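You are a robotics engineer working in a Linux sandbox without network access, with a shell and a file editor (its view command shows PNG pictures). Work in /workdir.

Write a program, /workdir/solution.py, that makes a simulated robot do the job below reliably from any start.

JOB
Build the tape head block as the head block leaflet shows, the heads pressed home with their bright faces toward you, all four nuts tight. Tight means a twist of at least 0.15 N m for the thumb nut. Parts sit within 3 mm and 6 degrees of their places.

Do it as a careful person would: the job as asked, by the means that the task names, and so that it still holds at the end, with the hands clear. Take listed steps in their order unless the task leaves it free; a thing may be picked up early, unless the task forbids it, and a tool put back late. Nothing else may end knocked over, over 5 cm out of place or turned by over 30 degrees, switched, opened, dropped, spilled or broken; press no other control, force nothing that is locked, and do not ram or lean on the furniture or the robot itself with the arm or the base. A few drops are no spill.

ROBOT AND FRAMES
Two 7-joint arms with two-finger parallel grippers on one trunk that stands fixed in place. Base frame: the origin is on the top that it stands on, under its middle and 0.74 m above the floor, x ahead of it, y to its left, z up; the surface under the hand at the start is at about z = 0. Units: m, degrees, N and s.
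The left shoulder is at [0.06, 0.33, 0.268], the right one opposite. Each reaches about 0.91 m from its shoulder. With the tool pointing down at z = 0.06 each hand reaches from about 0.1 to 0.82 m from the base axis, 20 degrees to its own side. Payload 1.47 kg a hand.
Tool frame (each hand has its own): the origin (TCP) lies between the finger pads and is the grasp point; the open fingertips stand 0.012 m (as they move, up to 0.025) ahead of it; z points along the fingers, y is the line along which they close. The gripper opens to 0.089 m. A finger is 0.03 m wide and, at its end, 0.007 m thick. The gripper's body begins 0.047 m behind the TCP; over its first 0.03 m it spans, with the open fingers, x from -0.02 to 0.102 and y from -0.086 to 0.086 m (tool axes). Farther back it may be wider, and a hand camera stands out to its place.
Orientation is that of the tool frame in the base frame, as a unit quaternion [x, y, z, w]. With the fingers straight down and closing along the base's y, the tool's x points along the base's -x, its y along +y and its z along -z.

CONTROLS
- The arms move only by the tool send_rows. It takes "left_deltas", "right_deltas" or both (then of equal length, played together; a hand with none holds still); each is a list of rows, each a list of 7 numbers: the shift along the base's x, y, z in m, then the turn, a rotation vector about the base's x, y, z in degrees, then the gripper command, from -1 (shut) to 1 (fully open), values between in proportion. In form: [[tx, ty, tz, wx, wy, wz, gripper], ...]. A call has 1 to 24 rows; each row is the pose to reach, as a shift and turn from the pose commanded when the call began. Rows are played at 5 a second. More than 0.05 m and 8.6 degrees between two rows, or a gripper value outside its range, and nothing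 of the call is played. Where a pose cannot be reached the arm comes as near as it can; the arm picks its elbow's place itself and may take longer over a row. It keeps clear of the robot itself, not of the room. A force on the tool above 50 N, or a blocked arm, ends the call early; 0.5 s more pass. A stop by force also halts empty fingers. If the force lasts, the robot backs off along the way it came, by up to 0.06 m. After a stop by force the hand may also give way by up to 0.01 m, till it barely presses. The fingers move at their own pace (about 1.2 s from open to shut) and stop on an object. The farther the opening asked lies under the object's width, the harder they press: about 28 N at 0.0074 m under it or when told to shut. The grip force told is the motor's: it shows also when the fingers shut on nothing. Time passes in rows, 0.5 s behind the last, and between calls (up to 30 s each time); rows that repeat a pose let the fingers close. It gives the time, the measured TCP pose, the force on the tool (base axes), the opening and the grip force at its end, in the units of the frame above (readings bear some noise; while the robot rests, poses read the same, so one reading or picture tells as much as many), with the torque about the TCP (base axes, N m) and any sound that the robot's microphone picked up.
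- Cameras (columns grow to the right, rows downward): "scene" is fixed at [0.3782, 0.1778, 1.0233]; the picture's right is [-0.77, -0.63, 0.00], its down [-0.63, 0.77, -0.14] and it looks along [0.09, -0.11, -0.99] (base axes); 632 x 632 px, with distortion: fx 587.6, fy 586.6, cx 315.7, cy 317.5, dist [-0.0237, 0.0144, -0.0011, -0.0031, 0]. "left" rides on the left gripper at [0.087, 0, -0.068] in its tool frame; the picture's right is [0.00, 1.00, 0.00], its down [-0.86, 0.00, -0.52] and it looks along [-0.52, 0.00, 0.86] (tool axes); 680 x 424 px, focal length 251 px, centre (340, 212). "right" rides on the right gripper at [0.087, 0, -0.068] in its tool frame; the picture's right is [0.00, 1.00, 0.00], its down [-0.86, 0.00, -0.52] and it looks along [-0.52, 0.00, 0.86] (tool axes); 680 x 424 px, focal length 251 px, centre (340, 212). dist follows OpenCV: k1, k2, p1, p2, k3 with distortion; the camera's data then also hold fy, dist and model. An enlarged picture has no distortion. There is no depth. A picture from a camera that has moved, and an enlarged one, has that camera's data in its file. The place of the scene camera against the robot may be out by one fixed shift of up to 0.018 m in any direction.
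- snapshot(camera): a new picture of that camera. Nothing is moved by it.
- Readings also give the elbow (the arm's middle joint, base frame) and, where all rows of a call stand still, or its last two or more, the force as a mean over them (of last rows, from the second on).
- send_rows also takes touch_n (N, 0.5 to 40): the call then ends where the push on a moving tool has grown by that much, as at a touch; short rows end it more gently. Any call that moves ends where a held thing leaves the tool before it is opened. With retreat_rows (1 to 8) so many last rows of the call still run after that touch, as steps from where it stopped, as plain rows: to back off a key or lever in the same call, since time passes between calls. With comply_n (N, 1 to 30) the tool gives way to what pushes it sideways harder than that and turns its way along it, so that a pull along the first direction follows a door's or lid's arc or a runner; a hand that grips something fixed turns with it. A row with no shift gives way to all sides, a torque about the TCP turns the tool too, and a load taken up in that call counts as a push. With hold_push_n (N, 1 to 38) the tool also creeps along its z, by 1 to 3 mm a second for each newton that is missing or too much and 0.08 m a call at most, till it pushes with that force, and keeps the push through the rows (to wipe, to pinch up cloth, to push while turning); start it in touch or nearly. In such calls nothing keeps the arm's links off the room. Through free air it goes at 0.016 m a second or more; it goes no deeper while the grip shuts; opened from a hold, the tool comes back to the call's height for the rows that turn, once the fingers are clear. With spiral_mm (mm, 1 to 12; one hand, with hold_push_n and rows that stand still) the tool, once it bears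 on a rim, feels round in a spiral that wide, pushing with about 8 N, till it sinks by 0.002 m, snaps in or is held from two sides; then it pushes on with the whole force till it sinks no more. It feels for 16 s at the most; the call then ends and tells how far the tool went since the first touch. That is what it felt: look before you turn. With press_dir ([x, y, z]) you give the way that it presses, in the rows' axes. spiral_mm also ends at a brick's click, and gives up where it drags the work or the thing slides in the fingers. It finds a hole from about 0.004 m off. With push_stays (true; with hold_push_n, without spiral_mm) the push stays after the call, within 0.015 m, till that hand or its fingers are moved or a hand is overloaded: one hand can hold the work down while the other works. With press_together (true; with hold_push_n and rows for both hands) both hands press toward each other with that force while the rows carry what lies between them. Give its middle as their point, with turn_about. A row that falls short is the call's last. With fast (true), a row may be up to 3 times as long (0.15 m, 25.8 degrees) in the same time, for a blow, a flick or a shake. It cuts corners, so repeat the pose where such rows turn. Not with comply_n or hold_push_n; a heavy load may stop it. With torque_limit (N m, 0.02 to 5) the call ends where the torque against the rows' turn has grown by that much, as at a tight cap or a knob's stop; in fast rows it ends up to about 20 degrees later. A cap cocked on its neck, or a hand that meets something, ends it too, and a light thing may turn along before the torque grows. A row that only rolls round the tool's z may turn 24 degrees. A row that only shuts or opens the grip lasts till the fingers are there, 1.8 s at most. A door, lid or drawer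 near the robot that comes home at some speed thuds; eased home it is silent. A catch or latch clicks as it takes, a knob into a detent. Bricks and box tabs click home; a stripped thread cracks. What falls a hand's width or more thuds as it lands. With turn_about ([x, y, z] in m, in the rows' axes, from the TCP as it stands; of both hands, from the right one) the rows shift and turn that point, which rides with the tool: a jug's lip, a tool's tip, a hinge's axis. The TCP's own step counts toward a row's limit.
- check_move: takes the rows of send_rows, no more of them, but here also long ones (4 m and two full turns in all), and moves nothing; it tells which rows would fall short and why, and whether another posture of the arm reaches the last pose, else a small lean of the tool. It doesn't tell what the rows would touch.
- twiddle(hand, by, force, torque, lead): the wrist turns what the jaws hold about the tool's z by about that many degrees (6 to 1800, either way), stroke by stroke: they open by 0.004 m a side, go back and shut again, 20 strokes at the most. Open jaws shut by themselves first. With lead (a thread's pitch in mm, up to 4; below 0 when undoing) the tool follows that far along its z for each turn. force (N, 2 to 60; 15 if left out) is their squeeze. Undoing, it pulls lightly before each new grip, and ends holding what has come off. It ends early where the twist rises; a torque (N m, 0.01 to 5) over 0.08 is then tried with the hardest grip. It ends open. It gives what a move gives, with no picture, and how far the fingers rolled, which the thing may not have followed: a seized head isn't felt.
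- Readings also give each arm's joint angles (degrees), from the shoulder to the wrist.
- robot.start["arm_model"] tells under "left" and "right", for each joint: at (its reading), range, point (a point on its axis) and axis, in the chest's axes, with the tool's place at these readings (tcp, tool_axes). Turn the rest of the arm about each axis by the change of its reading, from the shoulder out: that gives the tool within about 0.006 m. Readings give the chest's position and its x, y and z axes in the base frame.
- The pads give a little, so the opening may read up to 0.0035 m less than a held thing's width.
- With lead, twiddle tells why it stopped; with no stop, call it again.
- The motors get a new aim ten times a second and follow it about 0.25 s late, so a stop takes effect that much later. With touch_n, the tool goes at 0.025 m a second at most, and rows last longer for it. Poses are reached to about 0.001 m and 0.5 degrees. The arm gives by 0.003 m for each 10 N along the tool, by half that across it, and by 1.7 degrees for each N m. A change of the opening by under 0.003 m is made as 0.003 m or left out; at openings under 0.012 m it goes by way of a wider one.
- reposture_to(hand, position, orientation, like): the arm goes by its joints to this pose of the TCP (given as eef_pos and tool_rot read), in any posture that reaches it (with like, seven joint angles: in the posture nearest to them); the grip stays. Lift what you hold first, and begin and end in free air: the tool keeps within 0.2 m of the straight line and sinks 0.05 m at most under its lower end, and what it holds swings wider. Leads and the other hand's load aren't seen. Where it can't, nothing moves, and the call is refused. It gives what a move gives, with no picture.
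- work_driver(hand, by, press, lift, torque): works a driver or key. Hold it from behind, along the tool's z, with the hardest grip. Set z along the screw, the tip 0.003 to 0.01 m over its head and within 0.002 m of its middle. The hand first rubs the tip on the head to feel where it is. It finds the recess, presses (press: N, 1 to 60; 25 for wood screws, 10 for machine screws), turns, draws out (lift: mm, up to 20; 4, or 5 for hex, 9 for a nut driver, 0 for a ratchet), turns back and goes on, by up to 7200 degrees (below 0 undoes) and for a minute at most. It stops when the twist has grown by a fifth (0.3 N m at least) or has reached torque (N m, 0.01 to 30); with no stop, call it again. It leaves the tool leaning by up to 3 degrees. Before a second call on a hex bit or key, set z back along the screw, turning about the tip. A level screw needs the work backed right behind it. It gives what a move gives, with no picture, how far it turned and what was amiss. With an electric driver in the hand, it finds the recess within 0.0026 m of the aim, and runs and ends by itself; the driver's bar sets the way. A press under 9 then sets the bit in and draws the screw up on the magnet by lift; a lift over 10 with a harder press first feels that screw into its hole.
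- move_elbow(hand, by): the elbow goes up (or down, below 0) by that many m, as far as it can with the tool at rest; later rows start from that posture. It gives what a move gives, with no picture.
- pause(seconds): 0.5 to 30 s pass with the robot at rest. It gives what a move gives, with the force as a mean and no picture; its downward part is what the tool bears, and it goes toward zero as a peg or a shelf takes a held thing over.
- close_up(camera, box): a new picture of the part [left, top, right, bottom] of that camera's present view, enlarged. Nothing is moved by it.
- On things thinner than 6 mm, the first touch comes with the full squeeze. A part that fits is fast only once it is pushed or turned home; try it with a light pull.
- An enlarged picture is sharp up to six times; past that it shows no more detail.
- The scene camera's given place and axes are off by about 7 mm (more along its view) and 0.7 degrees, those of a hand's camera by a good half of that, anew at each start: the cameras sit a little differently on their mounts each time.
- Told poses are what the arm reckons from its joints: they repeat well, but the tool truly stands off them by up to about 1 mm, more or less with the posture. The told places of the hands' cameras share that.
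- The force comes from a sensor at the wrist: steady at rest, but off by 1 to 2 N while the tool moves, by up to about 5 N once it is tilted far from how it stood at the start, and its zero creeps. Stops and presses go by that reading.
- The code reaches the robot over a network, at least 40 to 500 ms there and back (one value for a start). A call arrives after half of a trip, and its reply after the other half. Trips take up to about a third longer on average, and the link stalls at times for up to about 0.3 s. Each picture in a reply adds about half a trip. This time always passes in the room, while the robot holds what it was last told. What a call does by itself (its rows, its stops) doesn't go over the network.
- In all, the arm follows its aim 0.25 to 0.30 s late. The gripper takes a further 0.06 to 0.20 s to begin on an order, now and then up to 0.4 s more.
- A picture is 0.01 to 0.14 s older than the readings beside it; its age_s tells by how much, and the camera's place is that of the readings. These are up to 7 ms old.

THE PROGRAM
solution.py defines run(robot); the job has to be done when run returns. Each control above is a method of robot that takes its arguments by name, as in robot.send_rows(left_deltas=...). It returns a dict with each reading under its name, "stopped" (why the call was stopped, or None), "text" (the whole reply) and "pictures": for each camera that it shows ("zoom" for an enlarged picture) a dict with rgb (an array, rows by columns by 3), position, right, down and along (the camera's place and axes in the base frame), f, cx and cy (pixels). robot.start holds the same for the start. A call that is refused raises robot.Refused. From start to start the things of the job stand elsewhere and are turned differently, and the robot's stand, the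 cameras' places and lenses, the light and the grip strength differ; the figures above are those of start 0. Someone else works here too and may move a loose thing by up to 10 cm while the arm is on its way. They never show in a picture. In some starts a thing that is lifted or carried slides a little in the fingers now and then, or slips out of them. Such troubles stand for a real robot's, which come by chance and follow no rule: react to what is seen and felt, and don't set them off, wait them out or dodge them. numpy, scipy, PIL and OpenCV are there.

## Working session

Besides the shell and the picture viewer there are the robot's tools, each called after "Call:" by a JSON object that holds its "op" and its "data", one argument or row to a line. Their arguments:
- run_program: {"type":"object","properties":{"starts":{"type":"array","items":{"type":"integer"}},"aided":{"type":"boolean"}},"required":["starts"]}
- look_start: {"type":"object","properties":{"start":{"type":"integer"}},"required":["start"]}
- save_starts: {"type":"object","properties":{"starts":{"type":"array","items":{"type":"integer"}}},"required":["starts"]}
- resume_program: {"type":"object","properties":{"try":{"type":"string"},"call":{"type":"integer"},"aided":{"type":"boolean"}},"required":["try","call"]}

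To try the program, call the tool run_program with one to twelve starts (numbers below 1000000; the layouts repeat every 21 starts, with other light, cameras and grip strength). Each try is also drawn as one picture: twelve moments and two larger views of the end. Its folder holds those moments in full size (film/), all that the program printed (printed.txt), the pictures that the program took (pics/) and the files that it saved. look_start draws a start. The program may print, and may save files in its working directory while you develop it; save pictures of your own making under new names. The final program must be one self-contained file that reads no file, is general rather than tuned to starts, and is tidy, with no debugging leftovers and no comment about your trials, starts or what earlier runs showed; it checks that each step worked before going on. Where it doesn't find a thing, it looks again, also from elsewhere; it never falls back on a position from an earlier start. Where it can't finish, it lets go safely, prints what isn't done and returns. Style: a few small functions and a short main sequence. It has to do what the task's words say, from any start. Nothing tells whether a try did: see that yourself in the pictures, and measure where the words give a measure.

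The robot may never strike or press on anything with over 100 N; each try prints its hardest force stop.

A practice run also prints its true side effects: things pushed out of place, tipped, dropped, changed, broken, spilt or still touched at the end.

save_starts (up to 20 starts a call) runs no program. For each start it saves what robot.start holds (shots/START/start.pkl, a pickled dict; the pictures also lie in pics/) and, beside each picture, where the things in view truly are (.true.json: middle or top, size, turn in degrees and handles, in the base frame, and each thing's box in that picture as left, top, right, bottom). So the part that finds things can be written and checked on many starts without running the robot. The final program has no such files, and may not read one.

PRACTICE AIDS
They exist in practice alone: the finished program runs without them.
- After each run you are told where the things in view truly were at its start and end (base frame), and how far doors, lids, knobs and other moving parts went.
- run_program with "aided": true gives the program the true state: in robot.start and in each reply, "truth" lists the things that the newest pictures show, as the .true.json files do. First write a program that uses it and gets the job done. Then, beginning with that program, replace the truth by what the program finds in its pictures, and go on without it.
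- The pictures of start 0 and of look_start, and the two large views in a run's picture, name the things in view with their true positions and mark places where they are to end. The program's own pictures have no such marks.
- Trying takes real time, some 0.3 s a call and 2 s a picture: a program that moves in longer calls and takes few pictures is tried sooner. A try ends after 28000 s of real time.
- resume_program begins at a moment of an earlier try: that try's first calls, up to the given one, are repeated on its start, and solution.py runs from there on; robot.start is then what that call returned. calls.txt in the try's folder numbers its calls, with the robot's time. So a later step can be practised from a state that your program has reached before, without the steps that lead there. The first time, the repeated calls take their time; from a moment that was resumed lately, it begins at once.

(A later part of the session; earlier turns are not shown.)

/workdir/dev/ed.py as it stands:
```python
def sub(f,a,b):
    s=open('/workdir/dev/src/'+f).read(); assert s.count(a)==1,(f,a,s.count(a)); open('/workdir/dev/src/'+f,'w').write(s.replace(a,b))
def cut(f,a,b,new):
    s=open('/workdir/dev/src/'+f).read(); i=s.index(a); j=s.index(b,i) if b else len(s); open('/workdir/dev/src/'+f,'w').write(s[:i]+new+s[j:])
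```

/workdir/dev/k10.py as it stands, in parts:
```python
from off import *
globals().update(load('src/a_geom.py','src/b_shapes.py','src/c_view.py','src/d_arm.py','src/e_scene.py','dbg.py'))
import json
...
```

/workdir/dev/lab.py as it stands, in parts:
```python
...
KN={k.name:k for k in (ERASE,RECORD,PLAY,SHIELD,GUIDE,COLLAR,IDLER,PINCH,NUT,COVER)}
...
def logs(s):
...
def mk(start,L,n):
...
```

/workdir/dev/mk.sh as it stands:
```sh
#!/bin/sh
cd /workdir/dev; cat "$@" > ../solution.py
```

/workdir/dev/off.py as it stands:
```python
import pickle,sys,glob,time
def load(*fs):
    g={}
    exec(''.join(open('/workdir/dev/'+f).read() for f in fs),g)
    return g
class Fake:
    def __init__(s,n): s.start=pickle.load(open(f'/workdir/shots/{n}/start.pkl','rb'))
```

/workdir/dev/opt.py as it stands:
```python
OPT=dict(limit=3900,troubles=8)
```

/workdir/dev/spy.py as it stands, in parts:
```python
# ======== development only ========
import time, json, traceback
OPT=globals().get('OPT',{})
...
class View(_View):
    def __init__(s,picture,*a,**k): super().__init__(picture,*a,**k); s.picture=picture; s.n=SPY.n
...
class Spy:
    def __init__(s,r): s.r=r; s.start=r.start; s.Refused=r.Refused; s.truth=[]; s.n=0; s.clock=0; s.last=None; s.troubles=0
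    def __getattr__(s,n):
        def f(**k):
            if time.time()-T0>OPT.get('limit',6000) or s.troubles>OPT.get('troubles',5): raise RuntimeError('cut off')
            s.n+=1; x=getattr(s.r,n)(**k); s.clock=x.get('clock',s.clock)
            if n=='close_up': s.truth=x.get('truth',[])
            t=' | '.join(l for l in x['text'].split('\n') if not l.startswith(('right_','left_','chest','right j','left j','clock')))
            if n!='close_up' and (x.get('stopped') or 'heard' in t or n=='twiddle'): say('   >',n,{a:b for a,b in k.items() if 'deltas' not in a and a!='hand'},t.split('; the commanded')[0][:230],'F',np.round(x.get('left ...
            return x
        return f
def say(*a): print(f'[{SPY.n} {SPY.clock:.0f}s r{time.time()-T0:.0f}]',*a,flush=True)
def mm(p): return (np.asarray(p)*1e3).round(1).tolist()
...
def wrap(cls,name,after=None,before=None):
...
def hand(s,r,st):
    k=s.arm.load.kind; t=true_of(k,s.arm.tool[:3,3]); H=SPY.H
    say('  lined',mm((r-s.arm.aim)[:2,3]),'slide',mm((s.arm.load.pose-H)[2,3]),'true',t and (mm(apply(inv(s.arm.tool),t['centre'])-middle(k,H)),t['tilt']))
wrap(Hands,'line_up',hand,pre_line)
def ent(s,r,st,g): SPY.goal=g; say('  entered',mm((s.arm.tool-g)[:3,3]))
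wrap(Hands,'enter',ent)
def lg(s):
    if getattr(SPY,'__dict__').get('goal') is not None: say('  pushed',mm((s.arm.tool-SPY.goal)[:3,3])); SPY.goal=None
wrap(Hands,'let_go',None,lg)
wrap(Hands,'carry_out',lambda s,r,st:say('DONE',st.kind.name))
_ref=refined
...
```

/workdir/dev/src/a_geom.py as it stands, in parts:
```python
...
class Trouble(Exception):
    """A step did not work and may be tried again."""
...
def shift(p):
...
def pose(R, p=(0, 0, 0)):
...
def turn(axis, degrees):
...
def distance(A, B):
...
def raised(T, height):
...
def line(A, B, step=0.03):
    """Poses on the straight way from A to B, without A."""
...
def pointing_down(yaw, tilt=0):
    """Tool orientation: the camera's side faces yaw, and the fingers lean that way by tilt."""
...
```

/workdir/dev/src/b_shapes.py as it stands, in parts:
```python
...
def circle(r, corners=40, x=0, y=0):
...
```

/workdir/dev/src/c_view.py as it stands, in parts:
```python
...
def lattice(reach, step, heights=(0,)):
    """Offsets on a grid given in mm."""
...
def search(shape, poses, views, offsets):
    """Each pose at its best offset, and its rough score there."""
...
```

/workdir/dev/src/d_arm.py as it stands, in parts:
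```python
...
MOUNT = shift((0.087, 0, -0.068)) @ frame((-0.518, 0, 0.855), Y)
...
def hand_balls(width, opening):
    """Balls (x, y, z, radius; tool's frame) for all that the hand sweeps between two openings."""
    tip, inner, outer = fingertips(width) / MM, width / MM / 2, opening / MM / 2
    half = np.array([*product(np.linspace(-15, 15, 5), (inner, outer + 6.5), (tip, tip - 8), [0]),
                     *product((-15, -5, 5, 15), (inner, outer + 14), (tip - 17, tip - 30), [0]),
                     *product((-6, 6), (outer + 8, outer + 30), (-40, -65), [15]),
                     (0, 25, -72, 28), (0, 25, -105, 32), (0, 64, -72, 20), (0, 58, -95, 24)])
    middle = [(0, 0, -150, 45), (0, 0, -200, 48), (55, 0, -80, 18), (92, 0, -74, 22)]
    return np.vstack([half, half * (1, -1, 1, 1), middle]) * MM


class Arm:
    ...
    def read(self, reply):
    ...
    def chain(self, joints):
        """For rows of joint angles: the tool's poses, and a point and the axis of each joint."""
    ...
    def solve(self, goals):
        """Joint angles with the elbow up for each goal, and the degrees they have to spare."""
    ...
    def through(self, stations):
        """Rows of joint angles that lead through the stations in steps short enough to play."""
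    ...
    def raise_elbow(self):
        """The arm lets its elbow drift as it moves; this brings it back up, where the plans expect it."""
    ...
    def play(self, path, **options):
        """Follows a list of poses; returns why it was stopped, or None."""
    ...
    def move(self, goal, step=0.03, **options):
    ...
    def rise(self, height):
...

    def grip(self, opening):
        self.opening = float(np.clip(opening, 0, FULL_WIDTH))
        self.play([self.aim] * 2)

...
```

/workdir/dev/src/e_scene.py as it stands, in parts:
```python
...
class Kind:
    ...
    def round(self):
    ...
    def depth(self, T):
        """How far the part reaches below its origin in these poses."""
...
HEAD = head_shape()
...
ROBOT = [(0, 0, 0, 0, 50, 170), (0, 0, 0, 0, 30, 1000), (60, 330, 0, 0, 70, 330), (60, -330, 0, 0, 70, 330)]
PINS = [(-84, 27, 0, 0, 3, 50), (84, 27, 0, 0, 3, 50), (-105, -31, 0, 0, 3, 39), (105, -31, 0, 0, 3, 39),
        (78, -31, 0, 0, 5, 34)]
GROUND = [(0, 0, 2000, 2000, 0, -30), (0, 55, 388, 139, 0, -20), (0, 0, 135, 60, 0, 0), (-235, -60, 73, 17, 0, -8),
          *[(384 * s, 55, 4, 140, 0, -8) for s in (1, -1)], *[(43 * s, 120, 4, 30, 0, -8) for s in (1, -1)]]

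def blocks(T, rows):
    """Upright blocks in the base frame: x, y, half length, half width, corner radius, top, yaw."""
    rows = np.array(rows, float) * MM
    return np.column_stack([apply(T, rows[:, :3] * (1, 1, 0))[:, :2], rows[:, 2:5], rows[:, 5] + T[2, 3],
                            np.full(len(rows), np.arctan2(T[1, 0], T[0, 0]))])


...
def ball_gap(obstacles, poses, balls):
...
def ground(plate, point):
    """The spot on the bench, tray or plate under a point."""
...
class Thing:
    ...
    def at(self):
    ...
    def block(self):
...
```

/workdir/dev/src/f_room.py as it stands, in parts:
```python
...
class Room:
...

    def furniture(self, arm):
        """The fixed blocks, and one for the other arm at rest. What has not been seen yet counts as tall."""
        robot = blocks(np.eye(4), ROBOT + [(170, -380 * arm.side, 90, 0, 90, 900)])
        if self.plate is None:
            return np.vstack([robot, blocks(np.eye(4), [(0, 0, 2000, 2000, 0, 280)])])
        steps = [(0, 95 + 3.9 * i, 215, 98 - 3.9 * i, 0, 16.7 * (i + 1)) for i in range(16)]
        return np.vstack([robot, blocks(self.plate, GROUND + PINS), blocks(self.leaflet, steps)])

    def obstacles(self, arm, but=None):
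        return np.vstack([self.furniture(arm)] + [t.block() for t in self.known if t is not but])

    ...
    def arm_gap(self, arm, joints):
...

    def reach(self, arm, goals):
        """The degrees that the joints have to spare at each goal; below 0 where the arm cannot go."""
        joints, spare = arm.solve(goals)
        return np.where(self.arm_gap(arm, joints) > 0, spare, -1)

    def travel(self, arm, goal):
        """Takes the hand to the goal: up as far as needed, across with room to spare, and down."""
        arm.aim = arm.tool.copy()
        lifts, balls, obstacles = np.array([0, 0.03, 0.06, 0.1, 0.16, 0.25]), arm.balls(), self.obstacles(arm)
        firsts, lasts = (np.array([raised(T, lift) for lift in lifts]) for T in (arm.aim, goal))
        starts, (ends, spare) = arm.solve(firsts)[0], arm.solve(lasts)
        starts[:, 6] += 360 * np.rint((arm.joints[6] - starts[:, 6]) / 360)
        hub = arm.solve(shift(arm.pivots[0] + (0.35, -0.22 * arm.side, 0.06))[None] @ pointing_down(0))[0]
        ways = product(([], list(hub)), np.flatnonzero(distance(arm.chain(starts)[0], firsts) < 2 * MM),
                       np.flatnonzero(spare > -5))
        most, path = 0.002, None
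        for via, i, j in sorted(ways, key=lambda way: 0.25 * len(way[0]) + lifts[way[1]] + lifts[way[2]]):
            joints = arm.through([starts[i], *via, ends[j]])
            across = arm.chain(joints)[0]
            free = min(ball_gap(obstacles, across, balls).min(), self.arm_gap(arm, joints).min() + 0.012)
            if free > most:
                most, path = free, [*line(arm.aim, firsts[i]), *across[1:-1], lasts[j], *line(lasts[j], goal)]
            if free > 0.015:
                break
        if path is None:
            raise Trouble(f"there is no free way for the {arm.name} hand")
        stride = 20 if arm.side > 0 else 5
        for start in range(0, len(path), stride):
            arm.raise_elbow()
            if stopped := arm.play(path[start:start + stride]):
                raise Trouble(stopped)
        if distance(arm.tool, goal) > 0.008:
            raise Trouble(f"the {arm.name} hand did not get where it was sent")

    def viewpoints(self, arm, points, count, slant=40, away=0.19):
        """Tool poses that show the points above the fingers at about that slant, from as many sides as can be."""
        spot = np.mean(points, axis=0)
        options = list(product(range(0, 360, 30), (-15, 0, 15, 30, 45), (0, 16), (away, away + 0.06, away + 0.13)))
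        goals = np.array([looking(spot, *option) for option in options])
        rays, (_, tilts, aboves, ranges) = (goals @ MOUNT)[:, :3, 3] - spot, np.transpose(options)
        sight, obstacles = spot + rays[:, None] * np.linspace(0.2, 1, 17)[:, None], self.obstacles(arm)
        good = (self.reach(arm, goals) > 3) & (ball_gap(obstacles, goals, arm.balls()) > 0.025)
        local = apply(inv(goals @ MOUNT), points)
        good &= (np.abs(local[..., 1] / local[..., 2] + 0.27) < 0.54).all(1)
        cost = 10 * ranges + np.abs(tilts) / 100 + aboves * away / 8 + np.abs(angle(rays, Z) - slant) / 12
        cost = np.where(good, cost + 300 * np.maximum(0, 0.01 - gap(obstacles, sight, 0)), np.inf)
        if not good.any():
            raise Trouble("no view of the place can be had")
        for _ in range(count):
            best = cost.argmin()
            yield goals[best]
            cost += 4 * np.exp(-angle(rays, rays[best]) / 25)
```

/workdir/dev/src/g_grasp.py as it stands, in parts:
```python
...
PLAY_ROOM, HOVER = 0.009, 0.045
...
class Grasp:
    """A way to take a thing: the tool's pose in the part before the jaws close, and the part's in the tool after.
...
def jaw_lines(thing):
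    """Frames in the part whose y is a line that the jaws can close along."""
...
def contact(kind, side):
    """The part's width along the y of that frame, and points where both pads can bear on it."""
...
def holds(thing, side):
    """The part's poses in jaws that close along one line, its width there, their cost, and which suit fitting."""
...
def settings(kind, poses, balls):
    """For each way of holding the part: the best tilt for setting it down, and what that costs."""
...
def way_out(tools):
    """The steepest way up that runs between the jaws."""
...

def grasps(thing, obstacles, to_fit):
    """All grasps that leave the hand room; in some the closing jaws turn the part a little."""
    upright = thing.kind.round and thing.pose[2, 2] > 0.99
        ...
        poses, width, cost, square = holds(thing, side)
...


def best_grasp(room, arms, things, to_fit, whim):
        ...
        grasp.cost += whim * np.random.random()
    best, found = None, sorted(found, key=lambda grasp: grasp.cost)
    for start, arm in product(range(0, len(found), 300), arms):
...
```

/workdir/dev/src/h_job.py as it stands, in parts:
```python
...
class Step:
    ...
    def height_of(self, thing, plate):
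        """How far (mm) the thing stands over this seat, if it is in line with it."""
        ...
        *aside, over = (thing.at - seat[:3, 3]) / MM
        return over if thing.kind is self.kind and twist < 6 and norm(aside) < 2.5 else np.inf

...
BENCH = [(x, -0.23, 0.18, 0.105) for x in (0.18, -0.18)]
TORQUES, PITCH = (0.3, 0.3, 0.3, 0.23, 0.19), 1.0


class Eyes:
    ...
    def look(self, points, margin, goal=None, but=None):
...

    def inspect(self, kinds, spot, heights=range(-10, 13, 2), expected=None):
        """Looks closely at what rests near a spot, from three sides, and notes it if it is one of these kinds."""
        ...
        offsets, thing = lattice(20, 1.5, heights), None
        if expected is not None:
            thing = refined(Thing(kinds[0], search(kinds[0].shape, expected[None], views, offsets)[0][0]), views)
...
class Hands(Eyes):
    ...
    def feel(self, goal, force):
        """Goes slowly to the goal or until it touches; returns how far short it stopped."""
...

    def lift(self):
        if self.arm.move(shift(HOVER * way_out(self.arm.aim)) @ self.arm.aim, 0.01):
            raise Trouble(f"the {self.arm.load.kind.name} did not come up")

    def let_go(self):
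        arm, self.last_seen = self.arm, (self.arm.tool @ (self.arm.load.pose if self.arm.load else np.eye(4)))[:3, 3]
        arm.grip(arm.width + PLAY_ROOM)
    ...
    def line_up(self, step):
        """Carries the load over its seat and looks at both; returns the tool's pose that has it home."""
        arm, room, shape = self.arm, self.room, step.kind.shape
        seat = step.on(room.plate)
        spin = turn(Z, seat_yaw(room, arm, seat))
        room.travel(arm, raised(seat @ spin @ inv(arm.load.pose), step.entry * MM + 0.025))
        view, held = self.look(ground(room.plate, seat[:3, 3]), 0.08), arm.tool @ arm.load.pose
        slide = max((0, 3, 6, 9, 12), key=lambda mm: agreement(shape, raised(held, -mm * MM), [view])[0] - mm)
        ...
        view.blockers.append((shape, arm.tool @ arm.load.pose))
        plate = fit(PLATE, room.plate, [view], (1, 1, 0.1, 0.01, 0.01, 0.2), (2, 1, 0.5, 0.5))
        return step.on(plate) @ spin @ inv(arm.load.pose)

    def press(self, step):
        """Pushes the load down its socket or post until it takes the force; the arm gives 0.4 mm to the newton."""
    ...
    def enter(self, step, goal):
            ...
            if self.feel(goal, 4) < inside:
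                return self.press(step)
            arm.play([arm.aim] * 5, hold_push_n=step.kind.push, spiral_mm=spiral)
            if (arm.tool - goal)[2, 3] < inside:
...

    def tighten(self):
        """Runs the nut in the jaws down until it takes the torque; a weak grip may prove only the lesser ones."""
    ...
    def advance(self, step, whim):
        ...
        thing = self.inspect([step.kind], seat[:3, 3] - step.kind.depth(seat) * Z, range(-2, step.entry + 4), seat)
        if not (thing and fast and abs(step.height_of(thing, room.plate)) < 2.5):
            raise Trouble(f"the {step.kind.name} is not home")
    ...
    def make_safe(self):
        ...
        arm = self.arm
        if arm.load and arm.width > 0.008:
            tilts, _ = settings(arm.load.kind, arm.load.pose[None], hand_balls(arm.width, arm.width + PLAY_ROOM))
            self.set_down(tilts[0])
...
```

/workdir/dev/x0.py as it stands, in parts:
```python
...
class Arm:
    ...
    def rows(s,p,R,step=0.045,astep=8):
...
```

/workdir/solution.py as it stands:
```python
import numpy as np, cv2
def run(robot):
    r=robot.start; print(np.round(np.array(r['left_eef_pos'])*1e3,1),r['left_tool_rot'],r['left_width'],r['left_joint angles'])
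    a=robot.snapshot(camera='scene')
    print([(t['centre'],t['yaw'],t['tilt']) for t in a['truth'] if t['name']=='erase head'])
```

```bash
cd /workdir/dev; cp -r src src_022; ./py - <<'E'
from ed import *
sub('d_arm.py','''    half = np.array([*product(np.linspace(-15, 15, 5), (inner, outer + 6.5), (tip, tip - 8), [0]),
                     *product((-15, -5, 5, 15), (inner, outer + 14), (tip - 17, tip - 30), [0]),''',
'''    half = np.array([*product(np.linspace(-15, 15, 5), [inner], (tip, tip - 8, tip - 24), [0]),
                     *product(np.linspace(-15, 15, 9), [outer + 7], (tip, tip - 8), [0]),
                     *product(np.linspace(-15, 15, 5), [outer + 14], (tip - 17, tip - 30), [0]),''')
sub('e_scene.py','(-235, -60, 73, 17, 0, -8)','(-235, -60, 74.5, 17.5, 0, -8)')
sub('e_scene.py','''

def blocks(T, rows):''','''BLANKET = [(0, 0, 2000, 2000, 0, 15), (0, 0, 135, 60, 0, 55)]  # covers any part that has not been seen


def blocks(T, rows):''')
cut('f_room.py','    def furniture(self, arm):','    def obstacles','''    @staticmethod
    def bodies(arm):
        """Blocks for the trunk, the shoulders and the other arm at rest."""
        return blocks(np.eye(4), ROBOT + [(170, -380 * arm.side, 90, 0, 90, 900)])

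    def furniture(self, arm, layers=GROUND + PINS):
        """The fixed blocks. Until the plate is found, the whole bench counts as tall."""
        if self.plate is None:
            return np.vstack([self.bodies(arm), blocks(np.eye(4), [(0, 0, 2000, 2000, 0, 280)])])
        steps = [(0, 95 + 3.9 * i, 215, 98 - 3.9 * i, 0, 16.7 * (i + 1)) for i in range(16)]
        return np.vstack([self.bodies(arm), blocks(self.plate, layers), blocks(self.leaflet, steps)])

''')
cut('f_room.py','    def reach(self','    def viewpoints','''    def reach(self, arm, goals):
        """The degrees that the joints have to spare at each goal; below 0 where the arm cannot go."""
        joints, spare = arm.solve(goals)
        clear = (self.arm_gap(arm, joints) > 0) & (ball_gap(self.bodies(arm), goals, arm.balls()) > 0.01)
        return np.where(clear, spare, -1)

    def route(self, arm, goal):
        """Poses that lead up as far as needed, across with room to spare, and down to the goal."""
        lifts, balls = np.array([0, 0.03, 0.06, 0.1, 0.16, 0.25]), arm.balls()
        obstacles = np.vstack([self.furniture(arm, BLANKET)] + [thing.block() for thing in self.known])
        firsts, lasts = (np.array([raised(T, lift) for lift in lifts]) for T in (arm.aim, goal))
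        starts, (ends, spare) = arm.solve(firsts)[0], arm.solve(lasts)
        starts[:, 6] += 360 * np.rint((arm.joints[6] - starts[:, 6]) / 360)
        hub = arm.solve(shift(arm.pivots[0] + (0.35, -0.22 * arm.side, 0.06))[None] @ pointing_down(0))[0]
        ways = product(([], list(hub)), np.flatnonzero(distance(arm.chain(starts)[0], firsts) < 2 * MM),
                       np.flatnonzero(spare > -5))
        most, path = 0.002, None
        for via, i, j in sorted(ways, key=lambda way: 0.25 * len(way[0]) + lifts[way[1]] + lifts[way[2]]):
            joints = arm.through([starts[i], *via, ends[j]])
            across = arm.chain(joints)[0]
            free = min(ball_gap(obstacles, across, balls).min(), self.arm_gap(arm, joints).min() + 0.012)
            if free > most:
                most, path = free, [*line(arm.aim, firsts[i]), *across[1:-1], lasts[j], *line(lasts[j], goal)]
            if free > 0.012:
                break
        if path is None:
            raise Trouble(f"there is no free way for the {arm.name} hand")
        return path

    def travel(self, arm, goal):
        stride = 20 if arm.side > 0 else 5
        for _ in range(3):
            arm.aim = arm.tool.copy()
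            path = self.route(arm, goal)
            for start in range(0, len(path), stride):
                arm.raise_elbow()
                if stopped := arm.play(path[start:start + stride]):
                    raise Trouble(f"the {arm.name} hand was {stopped.split(';')[0]}")
            if distance(arm.tool, goal) < 0.008:
                return
        raise Trouble(f"the {arm.name} hand did not get where it was sent")

''')
cut('g_grasp.py','def grasps(','    best, found = None','''def grasps(thing, obstacles, to_fit, whim):
    """All grasps that leave the hand room; in some the closing jaws turn the part a little."""
    upright = thing.kind.round and thing.pose[2, 2] > 0.99
    under = obstacles[:, 5] < thing.at[2] - thing.kind.depth(thing.pose) + 4 * MM
    for side, twist in product(jaw_lines(thing), (0,) if upright else (0, 12, -12, 24, -24)):
        poses, width, cost, square = holds(thing, side)
        turned = inv(pose(thing.pose)) @ turn(Z, twist) @ pose(thing.pose)
        opening = contact(thing.kind, turned @ side)[0] + PLAY_ROOM
        tools, balls = thing.pose @ turned @ inv(poses), hand_balls(width, opening)
        (tilts, setting), square = settings(thing.kind, poses, balls), square & (to_fit and not twist)
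        cost = np.where(square, -4, cost + setting) + 2 * (1 + tools[:, 2, 2]) + abs(twist) / 3
        keep = np.flatnonzero(np.isfinite(cost) & (tools[:, 2, 2] < -0.45) & (np.abs(tools[:, 2, 1]) < 0.55))
        floors, walls = (ball_gap(some, tools[keep], balls) / MM for some in (obstacles[under], obstacles[~under]))
        for i, floor, wall in zip(keep, floors, walls):
            if min(floor, wall) > 0.5 and opening < 0.07:
                risk = 4 / (floor + 0.5) + 6 * (1 + whim) / (wall + 0.5) + whim * np.random.random()
                yield Grasp(cost[i] + risk, turned @ inv(poses[i]), poses[i], width, opening,
                            None if square[i] else tilts[i], thing)


def best_grasp(room, arms, things, to_fit, whim):
    """The best grasp of any of these things, or None. After a failure, whim makes for another, roomier choice."""
    found = [grasp for thing in things for grasp in grasps(thing, room.obstacles(arms[0], thing), to_fit, whim)]
''')
sub('h_job.py',"twist < 6 and norm(aside) < 2.5","twist < 6 and norm(aside) < TOLERANCE")
sub('h_job.py',"TORQUES, PITCH = (0.3, 0.3, 0.3, 0.23, 0.19), 1.0","TORQUES, PITCH = (0.3, 0.3, 0.3, 0.23, 0.19), 1.0\nTOLERANCE = 3.5  # mm, for a part as the camera measures it")
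sub('h_job.py',"abs(step.height_of(thing, room.plate)) < 2.5)","abs(step.height_of(thing, room.plate)) < TOLERANCE)")
cut('h_job.py','    def inspect(self','        if expected is not None','''    def look_round(self, middle, radius, margin):
        """Close views of a place from three sides."""
        views = []
        for goal in self.room.viewpoints(self.arm, middle + np.insert(circle(0.7 * radius, 8), 2, 0, 1), 6):
            with suppress(Trouble):
                views.append(self.look(middle, radius + margin, goal))
            if len(views) == 3:
                return views
        raise Trouble("the place cannot be seen from three sides")

    def inspect(self, kinds, spot, heights=range(-10, 13, 2), expected=None):
        """Looks closely at what rests near a spot, and notes it if it is one of these kinds."""
        room, middle = self.room, spot + (max(heights) + min(heights) + 20) / 2 * MM * Z
        views = self.look_round(middle, max(max(kind.size) for kind in kinds) / 2 * MM, (20 + max(heights) / 4) * MM)
        offsets, thing = lattice(20, 1.5, heights), None
''')
sub('h_job.py','''    def lift(self):
        if self.arm.move(shift(HOVER * way_out(self.arm.aim)) @ self.arm.aim, 0.01):
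            raise Trouble(f"the {self.arm.load.kind.name} did not come up")
''','''    def lift(self):
        arm, name = self.arm, self.arm.load.kind.name
        if arm.move(shift(HOVER * way_out(arm.aim)) @ arm.aim, 0.01):
            self.let_go()
            raise Trouble(f"the {name} did not come up")
''')
cut('h_job.py','        view, held = self.look(','        plate = fit(PLATE','''        view = self.look(ground(room.plate, seat[:3, 3]), 0.08)
        view.blockers.append((step.kind.shape, arm.tool @ arm.load.pose))
''')
sub('h_job.py',"arm, room, shape = self.arm, self.room, step.kind.shape\n        seat","arm, room = self.arm, self.room\n        seat")
sub('h_job.py','"""Carries the load over its seat and looks at both;','"""Carries the load over its seat and looks at the plate;')
cut('h_job.py','    def press(self','    def tighten','''    def press(self, step, force):
        """Pushes the load down its socket or post until it takes the force; the arm gives 0.4 mm to the newton."""
        self.feel(raised(self.arm.aim, -(step.entry + 0.4 * force) * MM), force)

    def enter(self, step, goal):
        """Lowers the load over its post or into its socket, feeling round for that where it meets the rim."""
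        arm, inside = self.arm, (step.entry - 3) * MM
        for spiral in (3, 5):
            arm.move(raised(goal, (step.entry + 10) * MM), 0.01)
            if self.feel(goal, 4) < inside and step.kind.shape is not HEAD:
                return self.press(step, step.kind.push)
            rim = arm.tool[2, 3]
            arm.play([arm.aim] * 5, hold_push_n=step.kind.push, spiral_mm=spiral)
            if arm.tool[2, 3] < max(goal[2, 3] + inside, rim - 0.005):
                return None
        raise Trouble(f"the {step.kind.name} did not find its place")

''')
sub('h_job.py',"            self.press(step)\n","            self.press(step, min(30, step.kind.push + 7 * whim))\n")
sub('h_job.py','''        if arm.load and arm.width > 0.008:
''','''        if arm.load:
            arm.grip(0)
        if arm.load and arm.width > 0.008:
''')
E
grep -n "rise" src/*.py
```

```text
src/d_arm.py:130:    def rise(self, height):
src/e_scene.py:190:def settle(kind, T, views, rise, tilt):
src/e_scene.py:193:    return fit(kind.shape, T, views, (3, 3, rise, roll, tilt, 6), (1.5, 1.5, 1, 0.6, 0.4), frame(Z, T[:3, 2] + 1e-3))
```

```bash
cd /workdir/dev; ./py - <<'E'
from ed import *
cut('d_arm.py','    def rise(self','    def grip','')
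sub('f_room.py','''raise Trouble(f"the {arm.name} hand was {stopped.split(';')[0]}")''','''raise Trouble(stopped.split(";")[0])''')
E
cat > /tmp/t1.py <<'E'
from lab import *
import time
bad=0;n=0;t0=time.time(); rows=[]
for s in (214,221,233,240,244,246):
    L=logs(s)
    for a,b in zip(L,L[1:]):
        if a['arm']!=b['arm'] or a['plate'] is None or a['n']<70 or np.random.random()<0.6: continue
        room,arm,_=mk(s,L,a['n']); arm.load=b['load'] and Thing(KN[b['load'][0]],b['load'][1]); arm.width=arm.opening=b['width']
        room.loose=[Thing(KN[k],T) for k,T in b['loose']]
        if arm.load: continue
        n+=1
        try: rows.append(len(room.route(arm,b['told']@inv(MOUNT))))
        except Trouble: bad+=1; print(s,a['n'],b['n'],b['by'],(a['told']@inv(MOUNT))[:3,3].round(3),(b['told']@inv(MOUNT))[:3,3].round(3))
print(n,bad,np.mean(rows),(time.time()-t0)/n)
E
./py /tmp/t1.py
```

```text
329 0 22.00607902735562 0.06614583024138013
```

```bash
cd /workdir/dev; cat > /tmp/t2.py <<'E'
from lab import *
import time,re
seen={}
for f in sorted(glob.glob('/workdir/runs/0[12]*_start*/log.pkl'))[::-1]:
    s=int(re.search(r'start(\d+)',f)[1])
    if s%21 in seen: continue
    try: L=pickle.load(open(f,'rb')); best=max(L,key=lambda l:len(l['loose']))
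    except Exception as e: continue
    if len(best['loose'])>=14: seen[s%21]=(s,best)
pickle.dump(seen,open('/tmp/stocks.pkl','wb'))
for lay in sorted(seen):
    s,l=seen[lay]
    room,arm,_=mk(s,[l],l['n']); L_=Arm(Fake(lay),'left',1); R_=Arm(Fake(lay),'right',-1); out=[]; t0=time.time()
    for st in STEPS:
        things=[t for t in room.loose if t.kind is st.kind]
        if not things: out.append('-'); continue
        g=best_grasp(room,(L_,R_),things,True,0)
        out.append('NONE' if g is None else f"{g.cost:.0f}{g.arm.name[0]}{'' if g.tilt is None else '*'}")
        room.loose.remove(g.thing if g else things[0])
    print(lay,s,' '.join(out),f'{time.time()-t0:.0f}s',flush=True)
E
./py /tmp/t2.py
```

```text
0 210 11r* 11l* 14l* -3l -3l -2l -3l -2r - -1r -2l -3l -3l -3l 5r* 52s
1 211 6r* 5l* 5l* 6l* -3l 4l* -3l 6l* -3l 5r* -2l -3l -3l -1r -1r 41s
2 233 20r* 5l* 13l* -3l -3l 7r* -3l -1r -4l 0r -2l -3l -3l -1r 6r* 52s
3 192 -3l 15r* 11l* 1l -3l 5l* -3l -1r -4l 1r -2l -3l -3l -1r -1r 66s
4 214 7r* 10l* 7r* 14l* -3l 2l -3l -3l -4l 6l* -2l -3l -3l -1r -1r 69s
5 173 6r* 17l* 9l* -3l -3l -1r -3l -3l -4l 5l* -1l -3l -1r -1r 5l* 70s
6 174 6r* 10l* 10l* -3l -2l 6l* -3l -3l -4l 7l* -2l -3l -1r 4l* 4l* 62s
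7 175 -3l 11l* 17l* -1r -2l -1r -3l -3l -4l -1r -2l -3l -3l -2l 4l* 66s
8 176 13l* 5l* 13l* -3l -3l 5l* -3l -3l -4l 5l* -2l -3l -3l -3l 5l* 69s
Still running in the background as job /tmp/bash_jobs.1000/3128c6fc30c4 (pid 8592).
```

```bash
cd /workdir/dev; python - <<'E'
s=open('spy.py').read()
s=s.replace("""            return x
        return f""","""            if n=='send_rows' and not x.get('stopped') and 'hold_push_n' not in k and re.search('short|reach|limit',t): say('   ?',t[:260],x[('left' if 'left_deltas' in k else 'right')+'_joint angles'])
            return x
        return f""")
s=s.replace("import time, json, traceback","import time, json, traceback, re")
s=s.replace("r{time.time()-T0:.0f}]","r{time.time()-T0:.0f} c{time.process_time():.0f}]")
s=s.replace("wrap(Hands,'line_up',hand,pre_line)","""wrap(Hands,'line_up',hand,pre_line)
def trouble_init(s,*a): Exception.__init__(s,*a); say('  !',*a)
Trouble.__init__=trouble_init
def tr_again(s,arm,goal):
    if getattr(SPY,'__dict__').get('lastgoal') is goal: say('  again',es(arm.tool),'->',es(goal),arm.joints.round().tolist(),arm.solve(goal[None])[0].round().tolist())
    SPY.lastgoal=goal
wrap(Room,'route',None,tr_again)""")
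s=s.replace("'slide',mm((s.arm.load.pose-H)[2,3]),","")
open('spy.py','w').write(s)
E
sed -i 's/ r\[0-9\]+\\\]/ r[0-9]+( c[0-9]+)?\\]/' tr.sh; cat tr.sh; sleep 420; cat /tmp/bash_jobs.1000/3128c6fc30c4/stdout | tail -12
```

```text
#!/bin/sh
# tr.sh start [from call] [to call]
f=$(ls -d /workdir/runs/*_start$1/trace.txt | tail -1)
awk -v a=${2:-0} -v b=${3:-99999} '{ if (match($0,/^\[[0-9]+/)) n=substr($0,2,RLENGTH-1)+0; if (n>=a && n<=b) print }' $f | grep -v -E "agree follow|changed by as much|gripped" | sed -E 's/ r[0-9]+( c[0-9]+)?\]/]/; s/  +/ /g; s/, /,/g; s/send_rows //; s/the (left|right) tool went since the first touch/went/; s/stopped in row [0-9]+ \((left|right) hand\)://; s/it sank and bears again.*/sank/' | cut -c1-${4:-150}
4 214 7r* 10l* 7r* 14l* -3l 2l -3l -3l -4l 6l* -2l -3l -3l -1r -1r 69s
5 173 6r* 17l* 9l* -3l -3l -1r -3l -3l -4l 5l* -1l -3l -1r -1r 5l* 70s
6 174 6r* 10l* 10l* -3l -2l 6l* -3l -3l -4l 7l* -2l -3l -1r 4l* 4l* 62s
7 175 -3l 11l* 17l* -1r -2l -1r -3l -3l -4l -1r -2l -3l -3l -2l 4l* 66s
8 176 13l* 5l* 13l* -3l -3l 5l* -3l -3l -4l 5l* -2l -3l -3l -3l 5l* 69s
9 240 13l* 17l* 11l* 5l* -3l 4l* -3l -2r -4l 4l* -2l -3l -3l -1r -0r 64s
10 220 11r* 13r* 12l* -3l -3l 5l* -3l -1r -4l -2l -2l -3l -1r -1r 5r* 69s
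11 221 15l* 7r* 13r* -3l -3l 5l* -3l -3l -4l -0r -2l -3l -3l -1r -1r 67s
12 222 14l* 12r* 15l* -2l -3l -0r -3l -2l -4l 7r* -2l -3l -1r -1r -0r 63s
13 244 5l* 14r* 5l* -2l -3l -1l -3l 7l* -4l 5l* -2l -3l -3l -1r 4l* 68s
14 224 13r* 5l* 5l* -1l -2l -1r -1r 7l* -4l -2l -2l -3l -3l 5r* - 58s
15 246 23l* 10l* 8r* 1r -2l 5l* -3l -3l -4l 5l* -2l -3l -3l -1r 4l* 63s
```

```bash
cd /workdir/runs; for d in 020_start189 021_start210 022_start214 019_start200; do echo $d; grep -E "kit|stock" $d/trace.txt | head -2 | cut -c1-30; tail -2 $d/trace.txt | head -1 | cut -c1-30; done; cat /tmp/bash_jobs.1000/3128c6fc30c4/stdout | tail -5
```

```text
020_start189
021_start210
[66 116s r244] kit [465.2  -6.
[435 1094s r2217] stock missin
[848 2111s r4190]   gripped 37
022_start214
[66 122s r255] kit [463.7  -4.
[208 614s r1360] stock missing
[714 1866s r3864]   pushed [0.
019_start200
[59 122s r219] kit [464.2  -5.
[235 691s r1349] stock missing
Trying again: no erase head ca
11 221 15l* 7r* 13r* -3l -3l 5l* -3l -3l -4l -0r -2l -3l -3l -1r -1r 67s
12 222 14l* 12r* 15l* -2l -3l -0r -3l -2l -4l 7r* -2l -3l -1r -1r -0r 63s
13 244 5l* 14r* 5l* -2l -3l -1l -3l 7l* -4l 5l* -2l -3l -3l -1r 4l* 68s
14 224 13r* 5l* 5l* -1l -2l -1r -1r 7l* -4l -2l -2l -3l -3l 5r* - 58s
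15 246 23l* 10l* 8r* 1r -2l 5l* -3l -3l -4l 5l* -2l -3l -3l -1r 4l* 63sgrep: 020_start189/trace.txt: No such file or directory
tail: cannot open '020_start189/trace.txt' for reading: No such file or directory
```

```bash
cd /workdir/dev; kill -- -$(cat /tmp/bash_jobs.1000/3128c6fc30c4/pid) 2>/dev/null; echo "OPT=dict(limit=8400,troubles=14)" > opt.py; ./mk.sh src/*.py dbg.py opt.py spy.py; python -c "
import ast;ast.parse(open('/workdir/solution.py').read())"; python -m pyflakes ../solution.py 2>&1 | head; (nohup sh -c 'for i in 1 2 3 4 5 6; do sleep 200; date; top -bn1 | head -14; done' > /tmp/mon.txt 2>&1 &)
```

```text
python3.13: No module named pyflakes
```

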